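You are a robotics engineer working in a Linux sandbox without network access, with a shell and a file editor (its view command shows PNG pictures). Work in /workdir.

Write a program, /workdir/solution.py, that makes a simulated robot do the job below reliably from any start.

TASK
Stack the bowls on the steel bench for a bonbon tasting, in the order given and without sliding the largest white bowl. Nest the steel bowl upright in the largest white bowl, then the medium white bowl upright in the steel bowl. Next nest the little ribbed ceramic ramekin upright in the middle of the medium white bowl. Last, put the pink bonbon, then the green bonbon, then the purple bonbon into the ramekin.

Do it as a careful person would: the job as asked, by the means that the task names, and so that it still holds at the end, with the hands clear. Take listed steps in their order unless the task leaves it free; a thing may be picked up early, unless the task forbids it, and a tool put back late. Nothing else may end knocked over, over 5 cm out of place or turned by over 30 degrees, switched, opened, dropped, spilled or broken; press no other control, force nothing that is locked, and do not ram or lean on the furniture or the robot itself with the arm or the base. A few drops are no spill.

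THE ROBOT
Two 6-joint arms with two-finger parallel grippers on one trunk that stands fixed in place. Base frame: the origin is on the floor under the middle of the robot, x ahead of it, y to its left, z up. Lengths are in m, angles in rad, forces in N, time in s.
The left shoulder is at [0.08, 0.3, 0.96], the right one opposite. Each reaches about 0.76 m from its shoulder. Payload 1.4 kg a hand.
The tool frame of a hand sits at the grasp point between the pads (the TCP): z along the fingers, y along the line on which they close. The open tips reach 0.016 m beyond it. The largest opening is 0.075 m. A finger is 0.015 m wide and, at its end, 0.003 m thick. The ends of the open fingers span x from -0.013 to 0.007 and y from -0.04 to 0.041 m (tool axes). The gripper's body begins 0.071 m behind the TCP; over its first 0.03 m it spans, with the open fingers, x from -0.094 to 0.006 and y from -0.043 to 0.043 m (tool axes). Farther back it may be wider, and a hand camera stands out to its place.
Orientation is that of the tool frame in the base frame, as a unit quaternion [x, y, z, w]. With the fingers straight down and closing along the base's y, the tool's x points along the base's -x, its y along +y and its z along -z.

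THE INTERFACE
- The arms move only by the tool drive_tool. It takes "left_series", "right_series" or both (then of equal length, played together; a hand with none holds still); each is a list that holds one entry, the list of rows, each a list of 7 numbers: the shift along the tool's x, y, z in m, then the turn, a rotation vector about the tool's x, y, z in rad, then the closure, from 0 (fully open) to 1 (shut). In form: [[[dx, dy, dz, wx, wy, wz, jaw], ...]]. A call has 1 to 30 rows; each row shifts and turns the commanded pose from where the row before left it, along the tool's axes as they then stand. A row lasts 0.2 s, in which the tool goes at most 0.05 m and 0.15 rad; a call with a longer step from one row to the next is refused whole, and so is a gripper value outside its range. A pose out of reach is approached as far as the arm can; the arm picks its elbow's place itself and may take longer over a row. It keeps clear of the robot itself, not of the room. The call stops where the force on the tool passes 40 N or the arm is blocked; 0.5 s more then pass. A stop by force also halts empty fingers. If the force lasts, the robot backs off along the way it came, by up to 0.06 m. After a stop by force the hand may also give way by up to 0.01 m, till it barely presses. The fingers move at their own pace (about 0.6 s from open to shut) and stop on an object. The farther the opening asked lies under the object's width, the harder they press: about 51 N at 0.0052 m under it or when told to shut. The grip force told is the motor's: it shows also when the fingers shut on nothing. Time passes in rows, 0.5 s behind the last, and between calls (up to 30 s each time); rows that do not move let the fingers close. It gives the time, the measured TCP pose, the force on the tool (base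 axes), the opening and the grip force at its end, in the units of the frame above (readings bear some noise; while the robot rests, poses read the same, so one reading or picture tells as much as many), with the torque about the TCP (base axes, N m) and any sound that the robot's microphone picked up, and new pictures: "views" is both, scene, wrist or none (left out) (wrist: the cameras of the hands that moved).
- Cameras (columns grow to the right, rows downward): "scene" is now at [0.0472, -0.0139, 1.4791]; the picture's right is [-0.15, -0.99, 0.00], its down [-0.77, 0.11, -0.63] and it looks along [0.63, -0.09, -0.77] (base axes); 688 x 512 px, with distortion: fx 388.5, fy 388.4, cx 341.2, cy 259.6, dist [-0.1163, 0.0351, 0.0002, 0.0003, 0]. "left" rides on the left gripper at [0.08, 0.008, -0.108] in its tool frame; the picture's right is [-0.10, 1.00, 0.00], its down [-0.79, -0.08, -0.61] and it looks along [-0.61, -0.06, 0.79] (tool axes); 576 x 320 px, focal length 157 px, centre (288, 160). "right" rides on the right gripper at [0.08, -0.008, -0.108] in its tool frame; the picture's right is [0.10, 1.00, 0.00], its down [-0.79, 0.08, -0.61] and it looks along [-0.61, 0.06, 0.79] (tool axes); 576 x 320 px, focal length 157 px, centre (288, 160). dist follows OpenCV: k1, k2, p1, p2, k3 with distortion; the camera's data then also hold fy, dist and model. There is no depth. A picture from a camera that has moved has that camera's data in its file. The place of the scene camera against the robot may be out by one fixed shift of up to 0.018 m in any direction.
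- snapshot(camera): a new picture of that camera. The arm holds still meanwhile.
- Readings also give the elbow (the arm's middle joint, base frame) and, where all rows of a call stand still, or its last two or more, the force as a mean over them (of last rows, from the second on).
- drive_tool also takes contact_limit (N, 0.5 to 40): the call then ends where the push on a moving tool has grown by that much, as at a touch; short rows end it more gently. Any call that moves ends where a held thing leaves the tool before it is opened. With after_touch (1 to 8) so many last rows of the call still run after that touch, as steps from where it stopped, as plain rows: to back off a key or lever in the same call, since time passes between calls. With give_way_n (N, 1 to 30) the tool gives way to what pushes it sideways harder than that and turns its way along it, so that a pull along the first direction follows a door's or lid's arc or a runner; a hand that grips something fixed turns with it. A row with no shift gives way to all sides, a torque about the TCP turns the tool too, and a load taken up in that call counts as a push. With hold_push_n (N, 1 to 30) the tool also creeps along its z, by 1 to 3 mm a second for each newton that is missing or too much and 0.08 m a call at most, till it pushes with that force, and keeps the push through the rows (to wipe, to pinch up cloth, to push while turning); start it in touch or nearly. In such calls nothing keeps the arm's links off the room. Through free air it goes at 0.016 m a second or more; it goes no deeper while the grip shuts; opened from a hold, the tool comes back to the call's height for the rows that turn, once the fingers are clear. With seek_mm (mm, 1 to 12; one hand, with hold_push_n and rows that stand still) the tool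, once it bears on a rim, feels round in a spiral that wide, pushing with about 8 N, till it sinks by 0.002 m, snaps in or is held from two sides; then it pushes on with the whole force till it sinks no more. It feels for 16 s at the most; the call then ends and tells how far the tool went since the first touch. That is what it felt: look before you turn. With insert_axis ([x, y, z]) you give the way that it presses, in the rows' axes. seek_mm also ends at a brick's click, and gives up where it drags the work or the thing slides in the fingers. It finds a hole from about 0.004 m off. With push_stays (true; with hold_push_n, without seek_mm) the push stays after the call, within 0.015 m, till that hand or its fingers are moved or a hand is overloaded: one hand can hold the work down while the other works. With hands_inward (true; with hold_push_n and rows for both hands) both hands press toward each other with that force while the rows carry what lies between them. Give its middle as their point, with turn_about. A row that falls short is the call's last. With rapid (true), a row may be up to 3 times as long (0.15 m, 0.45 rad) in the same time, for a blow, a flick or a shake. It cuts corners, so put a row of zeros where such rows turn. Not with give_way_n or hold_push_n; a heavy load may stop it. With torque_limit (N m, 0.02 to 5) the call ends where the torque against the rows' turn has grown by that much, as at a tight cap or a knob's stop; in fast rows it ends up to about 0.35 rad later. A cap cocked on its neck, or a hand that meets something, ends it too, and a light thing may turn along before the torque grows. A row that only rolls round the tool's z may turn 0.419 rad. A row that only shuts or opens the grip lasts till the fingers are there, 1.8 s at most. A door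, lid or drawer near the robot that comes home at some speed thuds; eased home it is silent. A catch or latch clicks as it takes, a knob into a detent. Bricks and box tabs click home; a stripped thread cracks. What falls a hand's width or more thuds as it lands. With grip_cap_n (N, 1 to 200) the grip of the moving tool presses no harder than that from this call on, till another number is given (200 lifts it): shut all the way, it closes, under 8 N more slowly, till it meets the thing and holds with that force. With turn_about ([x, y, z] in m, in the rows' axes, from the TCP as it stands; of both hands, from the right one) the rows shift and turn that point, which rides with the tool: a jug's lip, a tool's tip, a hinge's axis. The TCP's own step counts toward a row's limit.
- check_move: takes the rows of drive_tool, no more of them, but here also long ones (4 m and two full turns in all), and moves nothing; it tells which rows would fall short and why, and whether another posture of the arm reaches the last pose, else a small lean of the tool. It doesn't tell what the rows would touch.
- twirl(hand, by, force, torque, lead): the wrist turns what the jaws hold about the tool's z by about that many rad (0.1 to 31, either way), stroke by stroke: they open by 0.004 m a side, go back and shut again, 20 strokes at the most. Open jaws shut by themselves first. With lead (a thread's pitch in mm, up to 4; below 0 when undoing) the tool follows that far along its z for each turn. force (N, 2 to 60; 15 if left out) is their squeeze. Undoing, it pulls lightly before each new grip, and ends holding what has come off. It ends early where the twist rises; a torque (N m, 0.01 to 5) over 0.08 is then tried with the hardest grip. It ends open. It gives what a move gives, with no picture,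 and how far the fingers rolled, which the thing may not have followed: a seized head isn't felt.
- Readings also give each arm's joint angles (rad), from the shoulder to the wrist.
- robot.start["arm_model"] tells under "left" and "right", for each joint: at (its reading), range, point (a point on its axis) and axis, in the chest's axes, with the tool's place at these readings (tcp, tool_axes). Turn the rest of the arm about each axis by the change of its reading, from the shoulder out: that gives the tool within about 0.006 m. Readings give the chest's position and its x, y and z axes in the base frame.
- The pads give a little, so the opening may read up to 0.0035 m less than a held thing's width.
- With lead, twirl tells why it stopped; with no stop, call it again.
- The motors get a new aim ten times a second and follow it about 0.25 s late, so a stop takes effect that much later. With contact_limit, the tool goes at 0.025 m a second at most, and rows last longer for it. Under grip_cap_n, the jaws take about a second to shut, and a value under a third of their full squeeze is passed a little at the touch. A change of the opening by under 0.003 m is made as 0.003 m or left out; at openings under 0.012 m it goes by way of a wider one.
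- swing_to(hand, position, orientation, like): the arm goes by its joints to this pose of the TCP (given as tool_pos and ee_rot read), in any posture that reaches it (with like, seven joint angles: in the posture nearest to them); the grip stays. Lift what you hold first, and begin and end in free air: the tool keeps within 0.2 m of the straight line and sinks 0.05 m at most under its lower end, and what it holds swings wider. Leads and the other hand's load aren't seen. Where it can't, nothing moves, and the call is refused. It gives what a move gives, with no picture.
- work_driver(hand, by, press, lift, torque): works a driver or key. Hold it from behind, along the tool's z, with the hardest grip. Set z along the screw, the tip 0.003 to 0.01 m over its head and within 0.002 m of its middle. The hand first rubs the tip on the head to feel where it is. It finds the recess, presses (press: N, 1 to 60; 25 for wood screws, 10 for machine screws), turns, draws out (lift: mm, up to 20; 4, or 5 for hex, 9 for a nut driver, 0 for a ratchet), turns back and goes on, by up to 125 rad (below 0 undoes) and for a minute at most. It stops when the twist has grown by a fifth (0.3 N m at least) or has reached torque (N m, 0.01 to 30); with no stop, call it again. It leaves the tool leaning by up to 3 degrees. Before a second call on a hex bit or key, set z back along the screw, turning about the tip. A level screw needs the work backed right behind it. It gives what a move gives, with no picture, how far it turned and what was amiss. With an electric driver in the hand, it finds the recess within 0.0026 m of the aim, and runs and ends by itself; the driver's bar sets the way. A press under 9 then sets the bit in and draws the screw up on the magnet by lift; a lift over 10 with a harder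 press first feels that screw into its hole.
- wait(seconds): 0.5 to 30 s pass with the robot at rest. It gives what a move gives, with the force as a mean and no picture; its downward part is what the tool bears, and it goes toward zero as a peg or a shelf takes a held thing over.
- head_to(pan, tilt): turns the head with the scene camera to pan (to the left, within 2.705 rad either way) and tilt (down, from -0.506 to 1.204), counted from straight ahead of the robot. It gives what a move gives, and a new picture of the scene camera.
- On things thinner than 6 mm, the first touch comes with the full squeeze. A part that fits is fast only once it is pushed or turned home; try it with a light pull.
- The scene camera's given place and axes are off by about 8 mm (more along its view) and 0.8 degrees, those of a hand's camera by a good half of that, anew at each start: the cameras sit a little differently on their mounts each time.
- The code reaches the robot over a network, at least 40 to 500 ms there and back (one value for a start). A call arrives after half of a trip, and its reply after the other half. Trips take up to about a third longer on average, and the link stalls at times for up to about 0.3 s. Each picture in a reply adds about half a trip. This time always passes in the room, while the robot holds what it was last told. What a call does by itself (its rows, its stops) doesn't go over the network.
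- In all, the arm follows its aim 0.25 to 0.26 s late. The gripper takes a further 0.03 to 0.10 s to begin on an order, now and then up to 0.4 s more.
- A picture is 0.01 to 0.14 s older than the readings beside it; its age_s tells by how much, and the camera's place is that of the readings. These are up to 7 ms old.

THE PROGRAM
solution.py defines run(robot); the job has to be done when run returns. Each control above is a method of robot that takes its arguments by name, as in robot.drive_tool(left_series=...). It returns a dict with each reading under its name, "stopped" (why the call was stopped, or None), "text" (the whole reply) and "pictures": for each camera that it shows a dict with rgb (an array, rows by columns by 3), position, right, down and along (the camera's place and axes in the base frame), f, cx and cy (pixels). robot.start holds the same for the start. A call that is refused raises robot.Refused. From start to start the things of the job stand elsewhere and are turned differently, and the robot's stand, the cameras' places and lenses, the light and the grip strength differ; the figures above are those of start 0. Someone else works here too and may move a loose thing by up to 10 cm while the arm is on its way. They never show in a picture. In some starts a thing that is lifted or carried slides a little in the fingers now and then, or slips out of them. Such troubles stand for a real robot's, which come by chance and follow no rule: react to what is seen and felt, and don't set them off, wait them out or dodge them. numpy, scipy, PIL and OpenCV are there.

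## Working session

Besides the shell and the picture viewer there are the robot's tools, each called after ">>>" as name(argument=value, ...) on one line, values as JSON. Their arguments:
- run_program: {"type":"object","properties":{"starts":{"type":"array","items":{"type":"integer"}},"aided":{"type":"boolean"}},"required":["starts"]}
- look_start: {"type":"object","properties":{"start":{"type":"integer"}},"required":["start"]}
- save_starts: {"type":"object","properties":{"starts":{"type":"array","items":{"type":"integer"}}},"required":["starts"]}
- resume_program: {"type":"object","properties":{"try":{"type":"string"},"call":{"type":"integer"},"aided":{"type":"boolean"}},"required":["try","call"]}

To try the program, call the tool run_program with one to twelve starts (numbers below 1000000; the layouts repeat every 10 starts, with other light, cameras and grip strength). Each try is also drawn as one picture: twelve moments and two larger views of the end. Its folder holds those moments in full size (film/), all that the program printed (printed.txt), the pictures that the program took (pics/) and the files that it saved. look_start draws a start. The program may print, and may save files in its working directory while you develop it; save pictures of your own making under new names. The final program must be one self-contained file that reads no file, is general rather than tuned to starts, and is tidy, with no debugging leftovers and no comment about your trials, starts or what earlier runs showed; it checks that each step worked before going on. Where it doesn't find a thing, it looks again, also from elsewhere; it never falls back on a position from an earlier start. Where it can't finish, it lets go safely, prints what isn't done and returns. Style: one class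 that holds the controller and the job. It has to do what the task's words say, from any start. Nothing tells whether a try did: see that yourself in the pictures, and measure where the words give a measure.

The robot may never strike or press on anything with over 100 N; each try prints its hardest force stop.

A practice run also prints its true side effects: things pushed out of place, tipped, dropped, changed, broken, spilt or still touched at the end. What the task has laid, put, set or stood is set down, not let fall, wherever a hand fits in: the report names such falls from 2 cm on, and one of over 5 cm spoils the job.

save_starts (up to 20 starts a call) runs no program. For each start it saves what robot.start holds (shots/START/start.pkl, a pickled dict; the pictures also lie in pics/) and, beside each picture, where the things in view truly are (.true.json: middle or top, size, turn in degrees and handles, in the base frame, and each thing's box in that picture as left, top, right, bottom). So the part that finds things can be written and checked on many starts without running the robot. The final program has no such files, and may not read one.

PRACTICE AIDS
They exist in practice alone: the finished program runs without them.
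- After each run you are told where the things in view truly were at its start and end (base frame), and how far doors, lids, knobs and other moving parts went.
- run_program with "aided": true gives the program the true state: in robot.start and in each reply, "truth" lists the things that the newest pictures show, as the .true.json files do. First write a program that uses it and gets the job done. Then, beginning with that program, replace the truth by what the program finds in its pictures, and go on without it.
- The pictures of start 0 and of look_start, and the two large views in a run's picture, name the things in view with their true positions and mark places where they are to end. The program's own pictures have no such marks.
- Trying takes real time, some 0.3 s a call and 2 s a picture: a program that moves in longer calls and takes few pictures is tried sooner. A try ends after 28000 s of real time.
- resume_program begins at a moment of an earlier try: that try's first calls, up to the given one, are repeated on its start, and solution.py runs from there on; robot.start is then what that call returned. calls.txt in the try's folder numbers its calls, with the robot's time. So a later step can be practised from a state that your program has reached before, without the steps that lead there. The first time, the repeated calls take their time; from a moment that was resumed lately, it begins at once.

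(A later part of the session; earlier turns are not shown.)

```bash
cd /workdir/dev; cat src/c_act.py | head -420
```

```text
    def snapshot(self, camera):
        picture = self.robot.snapshot(camera=camera)['pictures'][camera]
        if camera in SIDE:
            return make_view(camera + ' camera', picture)
        self.frames[camera].before = camera_pose(picture)
        return make_view(camera, picture)

    def turn_head(self, pan):
        """Turns the head; most of the scene camera's error goes along with it."""
        if pan != self.head:
            self.head = pan
            self.robot.head_to(pan=pan, tilt=0.75)
            self.read(self.robot.wait(seconds=0.5))
            self.doubt('scene', 0.002, 0.002)

    def scan(self, pan):
        self.turn_head(pan)
        view = self.snapshot('scene')
        self.find_missing([view], self.find_on_bench)
        self.find_strays(view)
        self.turn_head(0)

    def peer(self, hand, pose, find):
        """Searches from this pose of a hand, if the hands are empty."""
        if not any(map(self.held, SIDE)):
            self.travel(hand, pose)
            self.find_missing([self.snapshot('scene'), self.snapshot(hand)], find)
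            self.park(hand)

    def survey(self):
        """Looks for all that is not known: straight ahead, down into the bowls with a hand rolled so that its camera
        sees steeply, with the head turned, and with each hand's camera along the bench."""
        self.scan(0)
        if self.missing(self.handled) and LARGE in self.frames:
            above = self.place_of(LARGE) + 0.19 * Z
            hand = min(SIDE, key=lambda hand: span(hand, above))
            pose = pointing(above - 0.02 * outward(hand, above), heading(hand, above), 0.6)
            self.peer(hand, pose @ rigid(SIDE[hand] * np.pi / 2 * Z), self.find_in_bowls)
        for pan in 0.4, -0.4:
            if self.missing():
                self.scan(pan)
        for hand, side in SIDE.items():
            if self.missing():
                self.peer(hand, pointing([0.52, 0.3 * side, 1.1], -0.5 * side, 0.7), self.find_on_bench)
        for name in self.missing(self.laid) if RAMEKIN in self.frames else ():
            print(f'The {name} is not seen; it was let go in the {RAMEKIN} and shows nowhere else.')
            self.nest(name, RAMEKIN, -0.022 * X, 0.004)

    def look(self, hand, needed):
        """Updates all from the scene camera and this hand's camera, and checks that the needed thing is in its place.
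        Another thing that is not seen on the bench is sought there, and else taken to be hidden."""
        views = [self.snapshot('scene'), self.snapshot(hand)]
        verdicts = self.update(views, [hand] * (not self.arms[hand].calibrated))
        if needed and (verdicts[needed].gone or not verdicts[needed].cameras and not any(map(self.held, SIDE))):
            self.forget(needed)
            raise RuntimeError(f'The {needed} is not seen where it was expected.')
        for name in self.contents(None):
            if verdicts[name].gone:
                frame, before = self.frames.pop(name), (self.state.copy(), self.covariance.copy())
                self.find_on_bench(views[:1], name)
                if name not in self.frames:
                    self.frames[name], (self.state, self.covariance) = frame, before
        return verdicts

    # Moving.

    def joints_for(self, hand, poses):
        """The joint readings at which the hand truly has these poses."""
        error = self.state[self.slot[hand]]
        return arm_joints(hand, poses @ inverse(rigid(error[:3], error[3:]))) - self.state[self.slot[hand + ' joints']]

    def slack(self, hand, poses):
        """How far the joints stay from the ends of their ranges."""
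        q = self.joints_for(hand, poses)
        return np.minimum(q - LIMITS[:, 0], LIMITS[:, 1] - q).min(-1)

    def in_hand(self, hand):
        """The pose of what a hand holds, in the hand's axes."""
        return inverse(self.pose(hand)) @ self.pose(self.held(hand))

    def leaned(self, hand, pose):
        """The pose, with the hand leaned out no more than it takes to reach it; what it holds keeps its place."""
        held = self.held(hand)
        pivot = pose @ self.in_hand(hand) @ rigid(shift=SHAPES[held].height / 2 * Z) if held else pose
        turns = along(np.cross(outward(hand, pose[:3, 3]), Z), np.radians(np.arange(0, 45, 0.5)))
        options = turned(pose, turns, pivot[:3, 3])
        return options[np.argmax(np.minimum(self.slack(hand, options), 0))]

    def swing(self, hand, q):
        """Sends the arm to these joint angles outright, after which its commanded pose is known."""
        pose = self.arms[hand].command = arm_frames(hand, q)[-1]
        self.read(self.robot.swing_to(hand=hand, position=pose[:3, 3].tolist(), like=np.insert(q, 2, 0).tolist(),
                                      orientation=Rotation.from_matrix(pose[:3, :3]).as_quat().tolist()))

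    def send(self, hand, poses, **options):
        """Leads the commanded pose through these poses, one row each."""
        arm, rows = self.arms[hand], []
        for pose in poses:
            for part in between(arm.command, pose, 0.045):
                turn, shift = difference(arm.command, part)
                rows.append([*shift.tolist(), *turn.tolist(), arm.closure])
                arm.command = part
        for first in range(0, len(rows), 30):
            reply = self.robot.drive_tool(views='none', **{hand + '_series': [rows[first:first + 30]]}, **options)
            self.read(reply)
            trouble = reply['stopped'] or next((key for key in reply if 'out of reach' in key), None)
            if trouble:
                self.swing(hand, np.clip(arm.q + arm.bias, *LIMITS.T))
                raise RuntimeError(f'The {hand} arm stopped: {trouble}')

    def drive(self, hand, goals, pace):
        """Moves through these joint readings. The command leads each moving joint by its dead band, and every joint
        by its bias, which is learnt from where the joints come to rest."""
        arm = self.arms[hand]
        start, sense, commands = arm.q, np.zeros(6), []
        for goal in goals:
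            turn, shift = difference(arm_frames(hand, start)[-1], arm_frames(hand, goal)[-1])
            length = max(np.linalg.norm(shift), np.linalg.norm(turn) / 4, np.abs(goal - start).max() / 6)
            sense = np.where(np.abs(goal - start) > 0.0015, np.sign(goal - start), sense)
            commands += list(np.linspace(start, goal, int(length / pace) + 2)[1:] + arm.bias + DEAD_BAND * sense)
            start = goal
        arm.parked = False
        self.send(hand, arm_frames(hand, np.array(commands + commands[-1:]))[-1])
        arm.bias = np.clip(arm.bias + 0.5 * (goals[-1] - arm.q), -MOST_BIAS, MOST_BIAS)

    def follow(self, hand, poses, pace, corrections):
        """Takes the hand through these true poses, then corrects what is left of the error. The shoulder has the
        widest dead band, so the elbow and the wrist make up for its small errors."""
        arm = self.arms[hand]
        goals = [np.clip(self.joints_for(hand, self.leaned(hand, pose)), *LIMITS.T) for pose in poses]
        self.drive(hand, goals, pace)
        for _ in range(corrections):
            turn, shift = difference(*arm_frames(hand, np.array([arm.q, goals[-1]]))[-1])
            if np.linalg.norm(shift) < 0.0015 and np.linalg.norm(turn) < 0.018:
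                break
            self.drive(hand, [goals[-1] + np.clip((arm.q - goals[-1])[1], -0.005, 0.005) * STRETCH], pace)

    def move(self, hand, pose, corrections, pace=0.01):
        self.follow(hand, between(self.pose(hand), pose), pace, corrections)

    def travel(self, hand, goal, come_down=True):
        """Goes up, across and down to the goal, clear of all that is or may be on the bench. An empty hand stays
        high; a load is carried low and rises only where something is in its way."""
        start, body, held = self.pose(hand), hand_points(hand, self.arms[hand].opening), self.held(hand)
        relief = np.maximum(self.relief(0.012), BENCH + max([0] + [SHAPES[name].height for name in self.missing()]))
        path = np.array([start, *between(start, goal, 0.02)])
        if held:
            body = np.vstack([body, apply(self.in_hand(hand), skin(SHAPES[held]))])
        else:
            path[:, 2, 3] = path[:, 2, 3].max()
        apart = np.linalg.norm(path[:, None, :2, 3] - path[:, :2, 3], axis=-1)
        for _ in range(3):
            rise = clearing_rise(np.array([self.leaned(hand, pose) for pose in path]), body, relief) + 0.013
            path[:, 2, 3] += np.maximum((rise - (CLIMB if held else 0) * apart).max(1), 0)
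        down = between(path[-1], goal) if come_down else []
        self.follow(hand, [*between(start, path[0]), *path[1:], *down], 0.025, 0)

    def set_jaws(self, hand, opening, **options):
        arm = self.arms[hand]
        arm.closure = float(np.clip(1 - opening / WIDEST, 0, 1))
        reply = self.robot.drive_tool(views='none', **{hand + '_series': [[[0] * 6 + [arm.closure]]]}, **options)
        self.read(reply)
        if reply['stopped']:
            arm.command = arm_frames(hand, arm.q)[-1]

    def ease(self, hand, bias):
        """Lets the arm rest where it is, without pressing."""
        arm = self.arms[hand]
        arm.bias = bias
        self.send(hand, [arm_frames(hand, arm.q + bias)[-1]] * 2)

    def touch_down(self, hand, pose):
        """Lowers the fingertips on to the bench at this pose and leaves them pressing lightly, straight down."""
        arm = self.arms[hand]
        self.move(hand, raised(pose, 0.006), 2)
        bias = arm.bias
        self.move(hand, raised(pose, -0.005), 0)
        self.ease(hand, bias - self.sag(hand, CORNER, 1.3))
        arm.bias = bias

    def let_go(self, hand, opening):
        """Opens the fingers. With half the bias for the load, the joints' friction holds the hand still both before
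        and after."""
        self.ease(hand, self.arms[hand].bias / 2)
        self.set_jaws(hand, opening)
        self.arms[hand].bias = np.zeros(6)

    def park(self, hand):
        if not self.arms[hand].parked:
            self.travel(hand, parking_pose(hand))
            self.arms[hand].parked = True

    def clear_view(self):
        """Brings both hands from in front of the bench to the sides."""
        up = [[0, 0, -0.04, 0, 0, 0, 0]] * 2
        self.read(self.robot.drive_tool(left_series=[up], right_series=[up], views='none'))
        for hand, arm in self.arms.items():
            self.swing(hand, arm_joints(hand, parking_pose(hand)))
            arm.parked = True

    def calibrate(self, hand):
        """Finds where a hand and its camera truly are by a look at the bowls and at its own fingers."""
        self.park(OTHER[hand])
        self.set_jaws(hand, WIDEST)
        for distance, height in (0.2, 0.18), (0.26, 0.16), (0.15, 0.21):
            foot = self.place_of(LARGE)
            self.travel(hand, pointing(foot - distance * outward(hand, foot) + height * Z, heading(hand, foot), 0.6))
            if hand + ' camera' in self.look(hand, LARGE)[LARGE].cameras:
                self.arms[hand].calibrated = True
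                return
        raise RuntimeError(f"The {hand} hand's camera does not find the {LARGE}.")

    # Planning.

    def relief(self, margin):
        """A height map of the bench in cells of a mm, with all things that are in no hand widened by the margin."""
        heights = np.zeros(MAP_SIZE, np.float32)
        things = [(SHAPES[name], self.pose(name)) for name in self.known() if not self.carried(name)]
        for thing, pose in things + [(SHAPES[PINK], rigid(shift=place)) for place in self.strays]:
            top = top_heights(thing, margin)
            dx, dy = np.mgrid[-len(top):len(top) + 1, -len(top):len(top) + 1]
            own = top[np.minimum(np.rint(np.hypot(dx, dy)).astype(int), len(top) - 1)]
            own += pose[2, 3] - BENCH + (pose[2, 0] * dx + pose[2, 1] * dy) * MM
            row, column = cell(apply(pose, Z[None] * thing.height)[0])
            cells = np.clip(row + dx, 0, MAP_SIZE[0] - 1), np.clip(column + dy, 0, MAP_SIZE[1] - 1)
            heights[cells] = np.maximum(heights[cells], own)
        return heights + BENCH

    def strain(self, hand, poses):
        """A cost for poses near the arm's limits or with the wrist in the scene camera's way."""
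        slack = self.slack(hand, poses)
        eye, tips, wrist = self.place_of('scene'), poses[..., :3, 3], apply(poses, -TCP[None])[..., 0, :]
        aside = np.linalg.norm(np.cross(wrist - eye, unit(tips - eye)), axis=-1)
        return np.where(slack > 0, 0.15 / (np.abs(slack) + 0.1), np.inf) + np.maximum(1 - aside / 0.12, 0)

    def rate_takes(self, hand, pose, grips, gape):
        """For each grip its best heading on the thing at this pose: the costs and the grips so turned."""
        options = rigid(along(Z, circle(72))) @ grips[:, None]
        poses = pose @ options
        cost = self.strain(hand, poses)
        able, body = np.isfinite(cost), hand_points(hand, gape)
        tight, loose = (np.maximum(clearing_rise(poses[able], body, self.relief(margin)), 0) for margin in MARGINS)
        cost[able] += np.where(tight > 0.004, np.inf, tight / MM) + np.minimum(loose / 0.01, 3)
        best = np.arange(len(grips)), cost.argmin(1)
        return cost[best], options[best]

    def slots(self, name, target):
        """Offsets from the seat at which a thing may be set down, with their costs. A bowl may go a little aside to
        leave the outer finger more room. The bonbons lie side by side, the first two at the ramekin's far side."""
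        if not isinstance(target, str):
            return ZERO[None], np.zeros(1)
        if name in BOWLS:
            return np.vstack([ZERO, ring(SHAPES[name].play, 0, circle(8))]), np.r_[0, [0.5] * 8]
        seat, offsets = self.seat(target), np.mgrid[-7:8, -7:8, :1].reshape(3, -1).T * 0.003
        offsets = offsets[np.linalg.norm(offsets, axis=1) < 0.023]
        cost = np.zeros(len(offsets))
        for other in set(self.contents(target)) - {name}:
            cost += np.maximum(0.034 - np.linalg.norm((seat + offsets - self.place_of(other))[:, :2], axis=1), 0) / 0.0015
        if name != BONBONS[-1]:
            away = outward(min(SIDE, key=lambda hand: span(hand, seat)), seat)
            cost += np.hypot(offsets @ away - 0.015, np.abs(offsets @ np.cross(Z, away)) - 0.017) / 0.002
        best = np.argsort(cost)[:30]
        return offsets[best], cost[best] - cost.min()

    def rate_lays(self, hand, name, target, grips):
        """For each grip the best way to set the thing down: the costs and its poses at release, seen from the seat."""
        thing, seat = SHAPES[name], self.seat(target)
        offsets, offset_cost = self.slots(name, target)
        tilts = np.radians([-16, -8, 0, 3, 6, 10, 16, 24] if name in BOWLS else [-10, 0, 7, 14, 21, 28, 35, 42])
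        drop = thing.foot * np.abs(np.sin(tilts))
        releases = rigid(along(np.cross(outward(hand, seat), Z), tilts), offsets[:, None] + along(Z, drop))
        releases = releases[:, :, None] @ rigid(along(Z, circle(60)))
        base_cost = offset_cost[:, None, None] + np.abs(tilts[:, None]) * (12 if name in BOWLS else 4)
        base_cost, drop = (np.broadcast_to(part, releases.shape[:3]).ravel() for part in (base_cost, drop[:, None]))
        releases = releases.reshape(-1, 4, 4)
        tight, loose = (self.relief(margin) for margin in MARGINS)
        costs, best = np.full(len(grips), np.inf), np.zeros_like(grips)
        for i, grip in enumerate(grips):
            body = hand_points(hand, thing.pinch + RELEASE)
            if name in BONBONS:
                body = np.vstack([body, apply(inverse(grip), skin(thing) * [0.8, 0.8, 1])])
            poses = rigid(shift=seat) @ releases @ grip
            able = np.flatnonzero(self.slack(hand, poses) > 0)
            if len(able):
                rise = np.maximum(clearing_rise(poses[able], body, tight), 0)
                poses = raised(poses[able], rise)
                fall = rise + drop[able]
                cost = base_cost[able] + (fall / 0.008) ** 2 + (np.maximum(fall - 0.018, 0) / 0.005) ** 2
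                cost += self.strain(hand, poses)
                cost += np.clip(clearing_rise(poses, body, loose) / 0.008, 0, 2)
                cost[fall > (0.02 if name in BOWLS and isinstance(target, str) else 0.04)] = np.inf
                choice = cost.argmin()
                costs[i], best[i] = cost[choice], raised(releases[able[choice]], rise[choice])
        return costs, best

    def free_spot(self, name, hands):
        """A free place on the bench, among the places where things have stood, that these hands reach best."""
        grid = np.stack(np.meshgrid(np.arange(0.4, 0.8, 0.01), np.arange(-0.6, 0.6, 0.01), [BENCH]), -1).reshape(-1, 3)
        bench = cv2.convexHull(np.array(self.footprints, np.float32)[:, :2].copy())
        room = np.array([cv2.pointPolygonTest(bench, tuple(point[:2]), True) for point in grid]) - SHAPES[name].foot
        gap = self.gap_around(grid, name)
        for place in self.strays:
            gap = np.minimum(gap, np.linalg.norm(grid - place, axis=1) - SHAPES[name].radius - 0.015)
        cost = np.maximum(np.max([span(hand, grid) for hand in hands], axis=0), 0.56)
        cost += 2 * np.maximum(0.045 - gap, 0) + np.maximum(0.03 - room, 0) / 2
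        cost += 100 * (np.maximum(0.012 - gap, 0) + np.maximum(0.005 - room, 0))
        return grid[cost.argmin()]

    def plan(self, name):
        """The hand, the grip, the opening and the goal for the next move of a thing. Where the hand that can take it
        reaches the target badly, the goal is a spot on the bench from which the other hand takes it on."""
        thing, target, spot = SHAPES[name], STEPS[name], self.free_spot(name, SIDE)
        grips, lean = grips_on(thing)
        direct = {hand: lean + self.rate_lays(hand, name, target, grips)[0] for hand in SIDE}
        ways = [(direct[hand], hand, target) for hand in SIDE]
        for hand in SIDE if name not in self.passed_on and self.gap_around(spot, name) > 0.01 else ():
            onward = self.rate_takes(OTHER[hand], rigid(shift=spot), grips, thing.gapes[0])[0] + direct[OTHER[hand]]
            ways.append((lean + self.rate_lays(hand, name, spot, grips)[0] + onward.min() + DETOUR, hand, spot))
        plans = []
        for extra, gape in zip((0, 3), thing.gapes):
            takes = {hand: self.rate_takes(hand, self.pose(name), grips, gape) for hand in SIDE}
            for cost, hand, goal in ways:
                cost = cost + takes[hand][0] + extra
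                plans.append((cost.min(), hand, takes[hand][1][cost.argmin()], gape, goal))
        cost, *best = min(plans, key=lambda plan: plan[0])
        if not np.isfinite(cost):
            self.forget(name)
            raise RuntimeError(f'No grip reaches the {name}.')
        return best

    # The job.

    def holds(self, hand):
        """Whether the fingers press on something other than each other; a faint reading is taken once more."""
        arm = self.arms[hand]
        if arm.squeeze < 0.45:
            self.read(self.robot.wait(seconds=0.5))
        return arm.squeeze >= 0.45 and arm.opening > 0.0011

    def check_grip(self, hand):
        if not self.holds(hand):
            raise RuntimeError(f'The {hand} hand does not hold the {self.held(hand)}.')

    def sag(self, hand, point, weight):
        """The bias of the joints that bears this weight at a point in the hand's axes."""
        slope = derivative(lambda q: apply(arm_frames(hand, q)[-1], point[None])[..., 0, 2], self.arms[hand].q)[1]
        return SOFTNESS * slope * weight

    def close_in(self, hand, name, grip):
        """Brings the open fingers around a thing, looking again on the way. A bonbon between the fingers lies in
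        their shadow, so there it need not be seen."""
        self.travel(hand, backed_off(self.pose(name) @ grip, 0.07))
        self.look(hand, name)
        self.move(hand, backed_off(self.pose(name) @ grip, 0.03), 1, 0.015)
        self.look(hand, name)
        for _ in range(3):
            if name in BOWLS:
                self.move(hand, self.pose(name) @ grip, 3)
                self.look(hand, name)
            else:
                self.touch_down(hand, self.pose(name) @ grip)
                self.update([self.snapshot('scene'), self.snapshot(hand)])
            miss = self.place_of(hand) - (self.pose(name) @ grip)[:3, 3]
            if np.linalg.norm(miss * [1, 1, 1 if name in BOWLS else 0.4]) < 0.0025:
                break
        if np.linalg.norm(miss) > 0.008:
            raise RuntimeError(f'The {hand} hand does not get down to the {name}.')

    def pinch(self, hand, narrowest):
        """Closes on a bonbon anew and a little farther each time, until the grip is firm. At a touch the fingers may
        go 3 mm past their aim, so the aim stays close to the width last felt. Where they drag on the bench, the arm
        eases off."""
        arm, opening = self.arms[hand], 0.031
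        while opening > narrowest:
            self.set_jaws(hand, opening, grip_cap_n=2)
            width = arm.opening + arm.squeeze / PAD_STIFFNESS
            if arm.opening > opening + 0.0015:
                self.ease(hand, arm.bias)
            elif arm.squeeze > 2.2:
                return True
            opening = min(opening - 0.0003, width - 0.0014)
            self.set_jaws(hand, opening + 0.006)
        return False

    def clamp(self, hand, width):
        """Shuts on a bowl's wall."""
        self.set_jaws(hand, 0)
        return self.holds(hand) and self.arms[hand].opening < width + 0.004

    def take(self, hand, name, grip, gape):
        """Picks a thing up, and checks that it has come along. After each miss a bonbon is aimed at differently, and
        a narrower grip will do, for it may lie on its side."""
        arm, thing, misses = self.arms[hand], SHAPES[name], self.misses[name]
        if name in BONBONS:
            grip = rigid(shift=AIMS[misses % len(AIMS)] * unit(grip[:3, 2] * [1, 1, 0])) @ grip
        self.set_jaws(hand, gape, grip_cap_n=200)
        self.close_in(hand, name, grip)
        self.misses[name] += 1
        narrowest = max(thing.narrowest - 0.002 * max(misses - 1, 0), 0.0145)
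        if not (self.clamp(hand, thing.pinch) if name in BOWLS else self.pinch(hand, narrowest)):
            self.let_go(hand, gape)
            self.doubt(name, 0, np.array([0.005, 0.005, 0]))
            raise RuntimeError(f'The {hand} hand has no good grip on the {name}.')
        self.handled.add(name)
        self.laid.discard(name)
        aside = difference(self.pose(name) @ grip, self.pose(hand))[1] * Y
        self.attach(name, hand, np.eye(4), rigid(shift=aside) @ inverse(self.pose(hand)) @ self.pose(name))
        self.doubt(name, 0.05 * (name in BOWLS), 0.003)
        arm.bias = arm.bias + self.sag(hand, self.in_hand(hand)[:3, 3], thing.weight)
        self.move(hand, raised(self.pose(hand), 0.025 if name in BOWLS else 0.018), 1)
        self.check_grip(hand)
        self.look(hand, None)
        self.misses[name] = misses

    def release_pose(self, hand, target):
        """The pose, seen from the seat, at which to let go of the thing as it is held; None if there is none."""
        cost, releases = self.rate_lays(hand, self.held(hand), target, inverse(self.in_hand(hand))[None])
        return releases[0] if np.isfinite(cost[0]) else None

    def lay(self, hand, target):
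```

```bash
cd /workdir/dev; cat src/c_act.py | tail -n +421
```

```text
        """Sets the thing in the hand down in a bowl or on the bench, draws back, and checks that it is there."""
        arm, name = self.arms[hand], self.held(hand)

        def goal(height):
            self.check_grip(hand)
            if release is None:
                raise RuntimeError(f'The {name} cannot be set down there as it is held.')
            return raised(rigid(shift=self.seat(target)) @ release @ inverse(self.in_hand(hand)), height)

        release = self.release_pose(hand, target)
        self.travel(hand, goal(0), come_down=False)
        for most in 1, 0.04, 0.014:
            height = min(most, self.pose(hand)[2, 3] - goal(0)[2, 3])
            if most < 1:
                self.move(hand, goal(height), 2)
            self.look(hand, target if isinstance(target, str) else None)
            if most > 0.02:
                release = self.release_pose(hand, target)
                self.move(hand, goal(height), 1)
        self.move(hand, goal(0.0015), 2, 0.005)
        self.let_go(hand, max(SHAPES[name].pinch, arm.opening) + RELEASE)
        if isinstance(target, str):
            self.nest(name, target, self.place_of(name) - self.place_of(target), 0.004)
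            self.laid |= {name} & set(BONBONS)
        else:
            self.stand(name, self.place_of(name), 0.005)
        self.move(hand, backed_off(self.pose(hand), 0.06 if name in BOWLS else 0.09), 0)
        self.look(hand, name)

    def is_done(self, name):
        """Whether a thing is in its bowl and, if it is a bowl that is still empty, upright and in the middle."""
        if name not in self.contents(STEPS[name]):
            return False
        offset = np.linalg.norm((self.place_of(name) - self.place_of(STEPS[name]))[:2])
        return name in BONBONS or bool(self.contents(name)) or offset < 0.013 and self.pose(name)[2, 2] > np.cos(0.16)

    def steps_left(self):
        return [name for name in STEPS if not self.is_done(name)]

    def put_down(self, hand):
        self.lay(hand, self.free_spot(self.held(hand), [hand]))

    def advance(self, name):
        """Moves a thing once: into its bowl, or to where the other hand can go on with it. A thing that is still in
        a hand goes on to its bowl if it can, and else back on the bench."""
        target = STEPS[name]
        for hand in filter(self.held, SIDE):
            direct = self.held(hand) == name and target in self.frames and self.release_pose(hand, target) is not None
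            return self.lay(hand, target) if direct else self.put_down(hand)
        if self.missing([name, target]):
            raise RuntimeError(f"Not found: {', '.join(self.missing([name, target]))}.")
        hand, grip, gape, goal = self.plan(name)
        while not self.arms[hand].calibrated:
            self.calibrate(hand)
            hand, grip, gape, goal = self.plan(name)
        self.park(OTHER[hand])
        self.take(hand, name, grip, gape)
        self.lay(hand, goal)
        if goal is not target:
            self.passed_on.add(name)

    def withdraw(self):
        """Opens, draws back and parks each hand that does not hold a thing; what a hand has lost is forgotten."""
        for hand, arm in self.arms.items():
            if self.held(hand) and not self.holds(hand):
                self.forget(self.held(hand))
            if not arm.parked and not self.held(hand):
                self.let_go(hand, arm.opening + RELEASE)
                self.move(hand, backed_off(self.pose(hand), 0.04), 0)
                self.park(hand)

    def attempt(self, action):
        """Runs an action and tells whether it went through."""
        try:
            action()
        except (RuntimeError, self.robot.Refused) as setback:
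            print(setback)
            return False
        return True

    def go_on(self):
        """Looks the bench over with the hands clear, then works through the steps that are left."""
        self.withdraw()
        self.survey()
        self.checked = not self.steps_left()
        while self.steps_left() and self.tries[self.steps_left()[0]] < TRIES:
            name = self.steps_left()[0]
            self.tries[name] += 3 if self.missing([name, STEPS[name]]) else 1
            self.advance(name)

    def let_all_go(self):
        self.withdraw()
        for hand in filter(self.held, SIDE):
            self.put_down(hand)
        self.withdraw()

    def work(self):
        self.attempt(self.clear_view)
        for _ in range(30):
            if self.attempt(self.go_on) and (self.checked or self.steps_left()):
                break
        for _ in range(4):
            if self.attempt(self.let_all_go):
                break
        for name in self.steps_left():
            print(f'Not done: the {name} is not in the {STEPS[name]}.')


def run(robot):
    BowlStacker(robot).work()
```

```bash
cd /workdir/dev; cat src/b_see.py
```

```text
class BowlStacker:
    """Holds what is known of the robot and the bench, drives the arms and does the job.

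    A step that does not go as planned raises RuntimeError; the job then looks anew and goes on from what it finds.
    """

    def __init__(self, robot):
        self.robot = robot
        names = ['scene', *SHAPES] + [hand + part for hand in SIDE for part in ('', ' joints', ' camera')]
        self.slot = {name: slice(6 * i, 6 * i + 6) for i, name in enumerate(names)}
        self.state = np.zeros(6 * len(names))
        self.covariance = np.zeros((len(self.state),) * 2)
        self.frames, self.strays, self.footprints = {}, [], []
        self.handled, self.passed_on, self.laid = set(), set(), set()
        self.head, self.tries, self.misses, self.checked = None, Counter(), Counter(), False
        self.arms = {hand: SimpleNamespace(q=None, command=None, bias=np.zeros(6), closure=0.0, opening=WIDEST,
                                           squeeze=0, parked=False, calibrated=False) for hand in SIDE}
        self.read(robot.start)
        self.attach('scene', None, camera_pose(robot.start['pictures']['scene']))
        self.doubt('scene', 0.009, 0.009)
        for hand in SIDE:
            tool = arm_frames(hand, self.arms[hand].q)[-1]
            self.attach(hand + ' camera', hand, inverse(tool) @ camera_pose(robot.start['pictures'][hand]))
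            self.doubt(hand + ' camera', 0.005, 0.003)
            self.doubt_arm(hand)

    # What is known: each frame hangs on a parent, with a small correction that is part of the filter's state.

    def attach(self, name, parent, before, after=rigid()):
        self.frames[name] = SimpleNamespace(parent=parent, before=before, after=after)
        slot = self.slot[name]
        self.state[slot] = self.covariance[slot] = self.covariance[:, slot] = 0

    def doubt(self, name, turn, shift):
        """Adds this much uncertainty to a frame."""
        slot = self.slot[name]
        self.covariance[slot, slot] += np.diag(np.r_[turn * np.ones(3), shift * np.ones(3)] ** 2)

    def doubt_arm(self, hand):
        """The joints may be off by some degrees, but so that the TCP is off by millimetres only."""
        self.doubt(hand + ' joints', 0.04, 0.04)
        self.doubt(hand, 0.015, 0.01)
        q = arm_joints(hand, pointing([0.55, 0.2 * SIDE[hand], 1.0], 0, 0.8))
        slope = derivative(lambda state: self.hand_pose(hand, q, state)[..., :3, 3], self.state)[1]
        self.covariance = self.solve(slope / 0.01, np.zeros(3))[1]

    def hand_pose(self, hand, q, state):
        error = state[..., self.slot[hand]]
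        return arm_frames(hand, q + state[..., self.slot[hand + ' joints']])[-1] @ rigid(error[..., :3], error[..., 3:])

    def pose(self, name, state=None):
        """The true pose of a hand, a camera or a thing (at the middle of its foot)."""
        state = self.state if state is None else state
        if name is None:
            return np.eye(4)
        if name in SIDE:
            return self.hand_pose(name, self.arms[name].q, state)
        frame, error = self.frames[name], state[..., self.slot[name]]
        return self.pose(frame.parent, state) @ frame.before @ rigid(error[..., :3], error[..., 3:]) @ frame.after

    def place_of(self, name):
        return self.pose(name)[:3, 3]

    def known(self, names=SHAPES):
        return [name for name in names if name in self.frames]

    def missing(self, names=SHAPES):
        return [name for name in names if name not in self.frames]

    def contents(self, parent):
        """The things in a bowl or a hand, or with None those on the bench."""
        return [name for name in self.known() if self.frames[name].parent == parent]

    def held(self, hand):
        return next(iter(self.contents(hand)), None)

    def carried(self, name):
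        return name in SIDE or name is not None and self.carried(self.frames[name].parent)

    def forget(self, name):
        for other in self.contents(name):
            self.forget(other)
        self.frames.pop(name, None)

    def stand(self, name, place, spread=0.01):
        """Notes that a thing stands on the bench."""
        self.attach(name, None, rigid(shift=[*place[:2], BENCH]))
        self.doubt(name, 0.002, np.array([spread, spread, 0.0003]))

    def nest(self, name, bowl, offset, spread):
        """Notes that a thing lies in a bowl, about this far from its middle; a bowl may tilt about its rim's middle."""
        up = SHAPES[name].height * Z
        top = rigid(shift=self.seat(bowl) + offset * [1, 1, 0] + up)
        self.attach(name, bowl, inverse(self.pose(bowl)) @ top, rigid(shift=-up))
        self.doubt(name, 15 * spread * (name in BOWLS), np.array([spread, spread, 0.4 * spread]))

    def seat(self, target):
        """Where a thing's foot comes to rest: the target is a bowl or a spot on the bench."""
        return self.place_of(target) + SHAPES[target].floor * Z if isinstance(target, str) else target

    def root(self):
        values, vectors = np.linalg.eigh(self.covariance)
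        return vectors * np.sqrt(np.maximum(values, 0))

    def solve(self, slope, misfit):
        """The state and its covariance after measurements of unit variance."""
        root = self.root()
        scaled = slope @ root
        gain = root @ np.linalg.inv(np.eye(len(root)) + scaled.T @ scaled)
        return self.state + gain @ (scaled.T @ misfit), gain @ root.T

    def read(self, reply):
        """Takes in the readings; the arms' errors drift as they move."""
        for hand, arm in self.arms.items():
            tool = rigid(Rotation.from_quat(reply[hand + '_ee_rot']).as_rotvec(), reply[hand + '_tool_pos'])
            q = arm_joints(hand, tool)
            if arm.q is not None:
                drift = np.minimum(0.3 * np.abs(q - arm.q), 0.002) + 0.012 * np.abs(q - arm.q)
                self.doubt(hand + ' joints', drift[:3], drift[3:])
                self.doubt(hand, 0.3 * drift.max(), 0.1 * drift.max())
            arm.q, arm.opening, arm.squeeze = q, reply[hand + '_opening'], reply[hand + '_gripper_force']

    # Fitting what is known to the pictures.

    def project(self, view, name, points, state):
        return to_pixels(view, apply(inverse(self.pose(view.camera, state)) @ self.pose(name, state), points))

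    def point_at(self, view, pixel, height):
        """Where the ray through a pixel comes down to this height."""
        camera = self.pose(view.camera)
        ray = camera[:3, :3] @ to_ray(view, pixel)
        return camera[:3, 3] + ray * (height - camera[2, 3]) / min(ray[2], -1e-6)

    def robot_balls(self, state):
        """Centres and radii of balls that cover the arms."""
        balls = []
        for hand, arm in self.arms.items():
            shoulder, elbow, wrist, _, _ = arm_frames(hand, arm.q + state[self.slot[hand + ' joints']])
            tool, fingers = self.pose(hand, state), finger_points(arm.opening)
            plate = [(x, y, z) for x in np.linspace(-0.085, -0.01, 5) for y in (-0.04, 0, 0.04) for z in (-0.07, -0.09)]
            parts = ((shoulder, np.linspace(ZERO, UPPER_ARM * Z, 8), 0.055),
                     (elbow, np.linspace(ZERO, [-0.058, 0, 0.014], 3), 0.068),
                     (elbow, np.linspace([-0.058, 0, 0.014], FOREARM * Z, 10), 0.052),
                     (wrist, np.linspace([0, 0, WRIST], [-0.075, 0, WRIST], 4), 0.045),
                     (tool, np.linspace([-0.044, 0, -0.11], -TCP, 4), 0.036),
                     (tool, np.array(plate), 0.02),
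                     (tool, fingers, 0.003 - 0.08 * fingers[:, 2]),
                     (tool, camera_stalk(hand), np.r_[[0.009] * 10, 0.022]))
            balls += [np.c_[apply(frame, centres), radius * np.ones(len(centres))] for frame, centres, radius in parts]
        return np.vstack(balls)

    def behind_bowls(self, view, name, points, state):
        """Which of these points a bowl other than the named one hides."""
        eye, hidden = self.pose(view.camera, state)[:3, 3], np.zeros(len(points), bool)
        for bowl in set(self.known(BOWLS)) - {name}:
            into_bowl = inverse(self.pose(bowl, state))
            hidden |= behind_wall(SHAPES[bowl], apply(into_bowl, points), apply(into_bowl, eye[None])[0])
        return hidden

    def in_sight(self, view, name, points, state, balls):
        """Which of a frame's points lie within the picture, with no bowl and no part of the robot in front."""
        camera, points = self.pose(view.camera, state), apply(self.pose(name, state), points)
        eye, local = camera[:3, 3], apply(inverse(camera), points)
        pixels = to_pixels(view, local)
        seen = (local[:, 2] > 0.02) & (pixels > 4).all(1) & (pixels < view.size - 5).all(1)
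        seen &= ~self.behind_bowls(view, name, points, state)
        if name not in SIDE:
            balls = balls[np.linalg.norm(balls[:, :3] - eye, axis=1) > 0.04]
            centres = balls[:, :3] - eye
            depth = unit(points - eye) @ centres.T
            covered = ((centres ** 2).sum(1) - depth ** 2 < balls[:, 3] ** 2) & (depth > 0)
            seen &= ~(covered & (depth < np.linalg.norm(points - eye, axis=1)[:, None] + 0.004)).any(1)
        return seen

    def contours(self, pairs, state):
        """The stretches of outline that should show in each view, of bowls and of a hand's own fingers."""
        found, balls = [], self.robot_balls(state)
        for view, name in pairs:
            if name in BOWLS:
                eye = (inverse(self.pose(name, state)) @ self.pose(view.camera, state))[:3, 3]
                points, tangents = outline(SHAPES[name], eye, max(4 * np.linalg.norm(eye) / view.focal[0], 0.003))
            elif view.camera == name + ' camera':
                edges = [edge + Y * self.arms[name].opening / 2 for edge in FINGER_EDGES]
                points, tangents = sample(edges + [edge * [1, -1, 1] for edge in edges], 0.003)
            else:
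                continue
            seen = self.in_sight(view, name, points, state, balls)
            if seen.sum() >= 11:
                points, tangents = points[seen], tangents[seen]
                pixels, ahead = (self.project(view, name, at, state) for at in (points, points + tangents * MM))
                found.append(SimpleNamespace(view=view, name=name, share=seen.mean(), points=points, pixels=pixels,
                                             normals=unit(ahead - pixels)[:, ::-1] * [1, -1]))
        return found

    def normal_slope(self, contour, state):
        """How a contour's pixels move along their normals as the state changes."""
        slope = derivative(partial(self.project, contour.view, contour.name, contour.points), state)[1]
        return np.einsum('nc,nck->nk', contour.normals, slope)

    def patches_in(self, bowl, view, name):
        """The patches of a bonbon's colour that show within a bowl's rim."""
        foot, thing = self.place_of(bowl), SHAPES[bowl]
        return [blob for blob in view.blobs[name] if blob.area > 20 and thing.radius - thing.wall
                > np.linalg.norm((self.point_at(view, blob.middle, foot[2] + thing.height) - foot)[:2])]

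    def sightings(self, pairs, state):
        """For each bonbon that should show, how far off the patch of its colour lies, if there is one nearby."""
        found, balls = [], self.robot_balls(state)
        for view, name in pairs:
            if name not in BONBONS:
                continue
            points = skin(SHAPES[name])
            seen = self.in_sight(view, name, points, state, balls)
            if seen.mean() < 0.25:
                continue
            pixels, slope = derivative(partial(self.project, view, name, points), state)
            (middle, area), whole = patch(pixels[seen]), patch(pixels)[1]
            if area < max(0.35 * whole, 25):
                continue
            sighting = SimpleNamespace(view=view, name=name, share=seen.mean() ** 2, slope=slope[seen].mean(0),
                                       misfit=None)
            for blob in sorted(view.blobs[name], key=lambda blob: blob.area):
                if 0.45 * area < blob.area < 1.7 * whole and np.linalg.norm(blob.middle - middle) < 2 + whole ** 0.5:
                    sighting.misfit = blob.middle - middle
                    sighting.noise = 0.4 + whole ** 0.5 * (0.03 + 0.25 * (1 - min(area, blob.area) / whole))
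            found.append(sighting)
        return found

    def search(self, pairs):
        """The likely state whose outlines lie best on the pictures' edges, found by annealed sampling."""
        contours, root = self.contours(pairs, self.state), self.root()
        if not contours:
            return self.state
        slope = np.vstack([self.normal_slope(contour, self.state) for contour in contours]) @ root
        _, pixels, directions = np.linalg.svd(slope / 10, full_matrices=False)
        directions, pixels = directions[pixels > 0.7], pixels[pixels > 0.7]
        if not len(pixels):
            return self.state
        random = np.random.default_rng(0)
        draws = random.normal(size=(3000 if pixels[0] > 6 else 600, len(pixels))) * 1.2
        draws[0] = 0
        for blur in np.geomspace(np.clip(pixels[0] / 3, 2, 6), 1.2, 12 if pixels[0] > 6 else 6):
            states = self.state + draws @ directions @ root.T
            score = -0.5 * (draws ** 2).sum(1)
            for contour in contours:
                at = self.project(contour.view, contour.name, contour.points[::2], states)
                gap = edge_distance(contour.view, at, contour.normals[::2])
                score += (1 / (1 + (gap / blur) ** 2)).sum(1)
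            best = draws[np.argsort(-score)[:40]]
            jitter = np.minimum(blur / pixels, 0.6) * random.uniform(0.2, 1.5, (800, 1))
            draws = np.vstack([best, np.repeat(best, 20, axis=0) + random.normal(size=jitter.shape) * jitter])
        return self.state + best[0] @ directions @ root.T

    def refine(self, pairs, state):
        """Pulls the outlines onto the nearest edges and the bonbons onto their patches: the state and its covariance."""
        for reach in 4, 3, 2.5, 2.5:
            slopes, misfits = [np.zeros((1, len(state)))], [np.zeros(1)]
            for contour in self.contours(pairs, state):
                offset, clarity = nearest_edges(contour.view, contour.pixels, contour.normals, reach)
                weight = np.sqrt(clarity / (1 + (3 * offset / reach) ** 2) / (1 + len(offset) / 25)) / 0.5
                slopes.append(self.normal_slope(contour, state) * weight[:, None])
                misfits.append(offset * weight)
            sightings = [sighting for sighting in self.sightings(pairs, state) if sighting.misfit is not None]
            slopes += [sighting.slope / sighting.noise for sighting in sightings]
            misfits += [sighting.misfit / sighting.noise for sighting in sightings]
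            slope = np.vstack(slopes)
            state, covariance = self.solve(slope, np.concatenate(misfits) + slope @ (state - self.state))
        return state, covariance

    def marks(self, pairs, state):
        """For each thing in each view: the share of it that is in sight, the part of that which the picture bears
        out, and how far that is beyond chance."""
        contours = self.contours(pairs, state)
        for mark in contours:
            mark.support = (edge_distance(mark.view, mark.pixels, mark.normals) < 1.2).mean()
            mark.weight = (mark.support - 0.3) * len(mark.pixels) ** 0.5
        sightings = self.sightings(pairs, state)
        for mark in sightings:
            mark.support = float(mark.misfit is not None and np.linalg.norm(mark.misfit) < 3 * mark.noise)
            mark.weight = 3 * mark.support
        return contours + sightings

    def fit(self, views, names):
        """Updates the state from the things that are about where they were expected. Gives for each thing the
        cameras that saw it, how well it fits, whether a camera missed it, and whether it is clearly not there."""
        pairs, absent = [(view, name) for view in views for name in names], set()
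        while True:
            state, covariance = self.refine(pairs, self.search(pairs))
            marks = self.marks(pairs, state)
            worst = min(marks, key=lambda mark: mark.support, default=None)
            if worst is None or worst.support >= 0.45:
                break
            pairs = [(view, name) for view, name in pairs if view is not worst.view or name != worst.name]
            if worst.support < 0.35 and worst.share > 0.5:
                absent.add(worst.name)
        self.state, self.covariance = state, covariance
        verdicts = {}
        for name in self.known(names):
            own, parent = [mark for mark in marks if mark.name == name and mark.weight > 1.4], self.frames[name].parent
            cameras = {mark.view.camera for mark in own}
            if name in BONBONS and parent in BOWLS:
                cameras |= {view.camera for view in views if self.patches_in(parent, view, name)}
            verdicts[name] = SimpleNamespace(cameras=cameras, missed=name in absent, gone=name in absent and not cameras,
                                             support=max([mark.support for mark in own], default=0),
                                             weight=sum(mark.weight for mark in own))
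        return verdicts

    def update(self, views, hands=()):
        """Fits all that is known to the views. A bowl in a bowl or a hand may have shifted there and gets a wider
        search if it fits badly."""
        for name in self.known():
            held = self.frames[name].parent in SIDE
            self.doubt(name, 0.015 * (held and name in BOWLS), 0.0015 if held else np.array([0.0005, 0.0005, 0]))
        verdicts = self.fit(views, self.known() + list(hands))
        for name in self.known(BOWLS):
            parent = self.frames[name].parent
            if parent in BOWLS and verdicts[name].gone or parent in SIDE and verdicts[name].support < 0.7:
                before = self.state.copy(), self.covariance.copy()
                self.doubt(name, 0.15, 0.008)
                wider = self.fit(views, self.known())
                if wider[name].weight > verdicts[name].weight + 0.8:
                    verdicts = wider
                else:
                    self.state, self.covariance = before
        return verdicts

    def forget_gone(self, verdicts, names):
        for name in names:
            if name in self.frames and verdicts[name].gone and not self.carried(name):
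                self.forget(name)

    # Finding things.

    def gap_around(self, points, name):
        """How far a thing that stood at these points would be from the other things on the bench."""
        gaps = [np.linalg.norm(points[..., :2] - self.place_of(other)[:2], axis=-1) - SHAPES[other].radius
                for other in self.contents(None) if other != name]
        return np.min(gaps + [np.ones(points.shape[:-1])], axis=0) - SHAPES[name].radius

    def try_bowl(self, views, name, guesses):
        """Keeps the guess at which a bowl's whole outline fits best, if it fits well."""
        pairs, results = [(view, name) for view in views], []
        for guess in guesses:
            guess()
            state, covariance = self.refine(pairs, self.search(pairs))
            weight = sum(mark.weight for mark in self.marks(pairs, state) if mark.support > 0.55)
            results.append((weight, self.frames.pop(name), state, covariance))
        best = max(results, key=lambda result: result[0], default=[0])
        if best[0] > 2.3 * len(views):
            _, self.frames[name], self.state, self.covariance = best

    def likely_places(self, view, name):
        """The free places on the bench at which a bowl's rim would lie best on the picture's edges."""
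        thing = SHAPES[name]
        grid = np.stack(np.meshgrid(np.arange(0.4, 0.85, 0.004), np.arange(-0.8, 0.8, 0.004), [BENCH]), -1)[:, :, 0]
        free = within_reach(grid, BOWL_REACH) & (self.gap_around(grid, name) > -0.035)
        rims = grid[free][:, None] + ring(thing.radius - thing.wall / 2, thing.height, circle(40))
        pixels = to_pixels(view, apply(inverse(self.pose(view.camera)), rims))
        normals = (np.roll(pixels, 1, axis=1) - np.roll(pixels, -1, axis=1))[..., ::-1] * [1, -1]
        score = np.zeros(free.shape)
        score[free] = (1 / (1 + (edge_distance(view, pixels, normals) / 1.5) ** 2)).mean(1)
        peaks = (score == maximum_filter(score, 7)) & free
        return grid[peaks][np.argsort(-score[peaks])[:4]]

    def small_on_bench(self, view, patches):
        """The places of those patches that can be a bonbon on the bench, by their size and by the bowls around."""
        for blob in patches:
            place = self.point_at(view, blob.middle, BENCH + 0.008)
            depth = apply(inverse(self.pose(view.camera)), place[None])[0, 2]
            width = np.sqrt(4 * blob.area / np.pi) * depth / view.focal[0]
            if within_reach(place, BONBON_REACH) and 0.018 < width < 0.042:
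                if not self.behind_bowls(view, None, place[None] + 0.01 * Z, self.state)[0]:
                    yield place

    def find_on_bench(self, views, name):
        """Searches the last of these views for a bowl's outline or a bonbon's colour."""
        view = views[-1]
        if name in BOWLS:
            self.try_bowl([view], name, [partial(self.stand, name, place) for place in self.likely_places(view, name)])
        else:
            places = list(self.small_on_bench(view, view.blobs[name]))
            if places:
                self.stand(name, min(places, key=lambda place: place[0]))

    def find_in_bowls(self, views, name):
        """Searches the larger bowls for a thing; the last of these views is from above."""
        view = views[-1]
        if name in BOWLS:
            nests = [bowl for bowl in self.known(BOWLS[:BOWLS.index(name)]) if not self.contents(bowl)]
            return self.try_bowl(views, name, [partial(self.nest, name, bowl, ZERO, 0.01) for bowl in nests])
        for bowl in self.known(BOWLS)[::-1]:
            patches, seat, around = self.patches_in(bowl, view, name), self.seat(bowl), SHAPES[bowl]
            if patches:
                offset = self.point_at(view, max(patches, key=lambda blob: blob.area).middle, seat[2] + 0.012) - seat
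                room = around.radius - around.wall - SHAPES[name].radius
                return self.nest(name, bowl, offset * min(1, room / max(np.linalg.norm(offset[:2]), MM)), 0.005)

    def find_missing(self, views, find):
        """Searches for all that is not known. A find on the bench is dropped if another camera shows nothing there."""
        self.forget_gone(self.update(views), SHAPES)
        sought = self.missing()
        for name in sought:
            find(views, name)
        verdicts = self.update(views) if self.known(sought) else {}
        self.forget_gone(verdicts, sought)
        for name in set(sought) & set(self.contents(None)):
            if verdicts[name].missed:
                self.forget(name)
            else:
                self.footprints += list(self.place_of(name) + ring(SHAPES[name].foot, 0, circle(12)))

    def find_strays(self, view):
        """Notes the other sweets that lie in the way."""
        for place in self.small_on_bench(view, blobs(view.hsv, *STRAY_HUE)):
            if self.gap_around(place, PURPLE) > -0.01:
                self.strays = [other for other in self.strays if np.linalg.norm(other - place) > 0.02] + [place]
```

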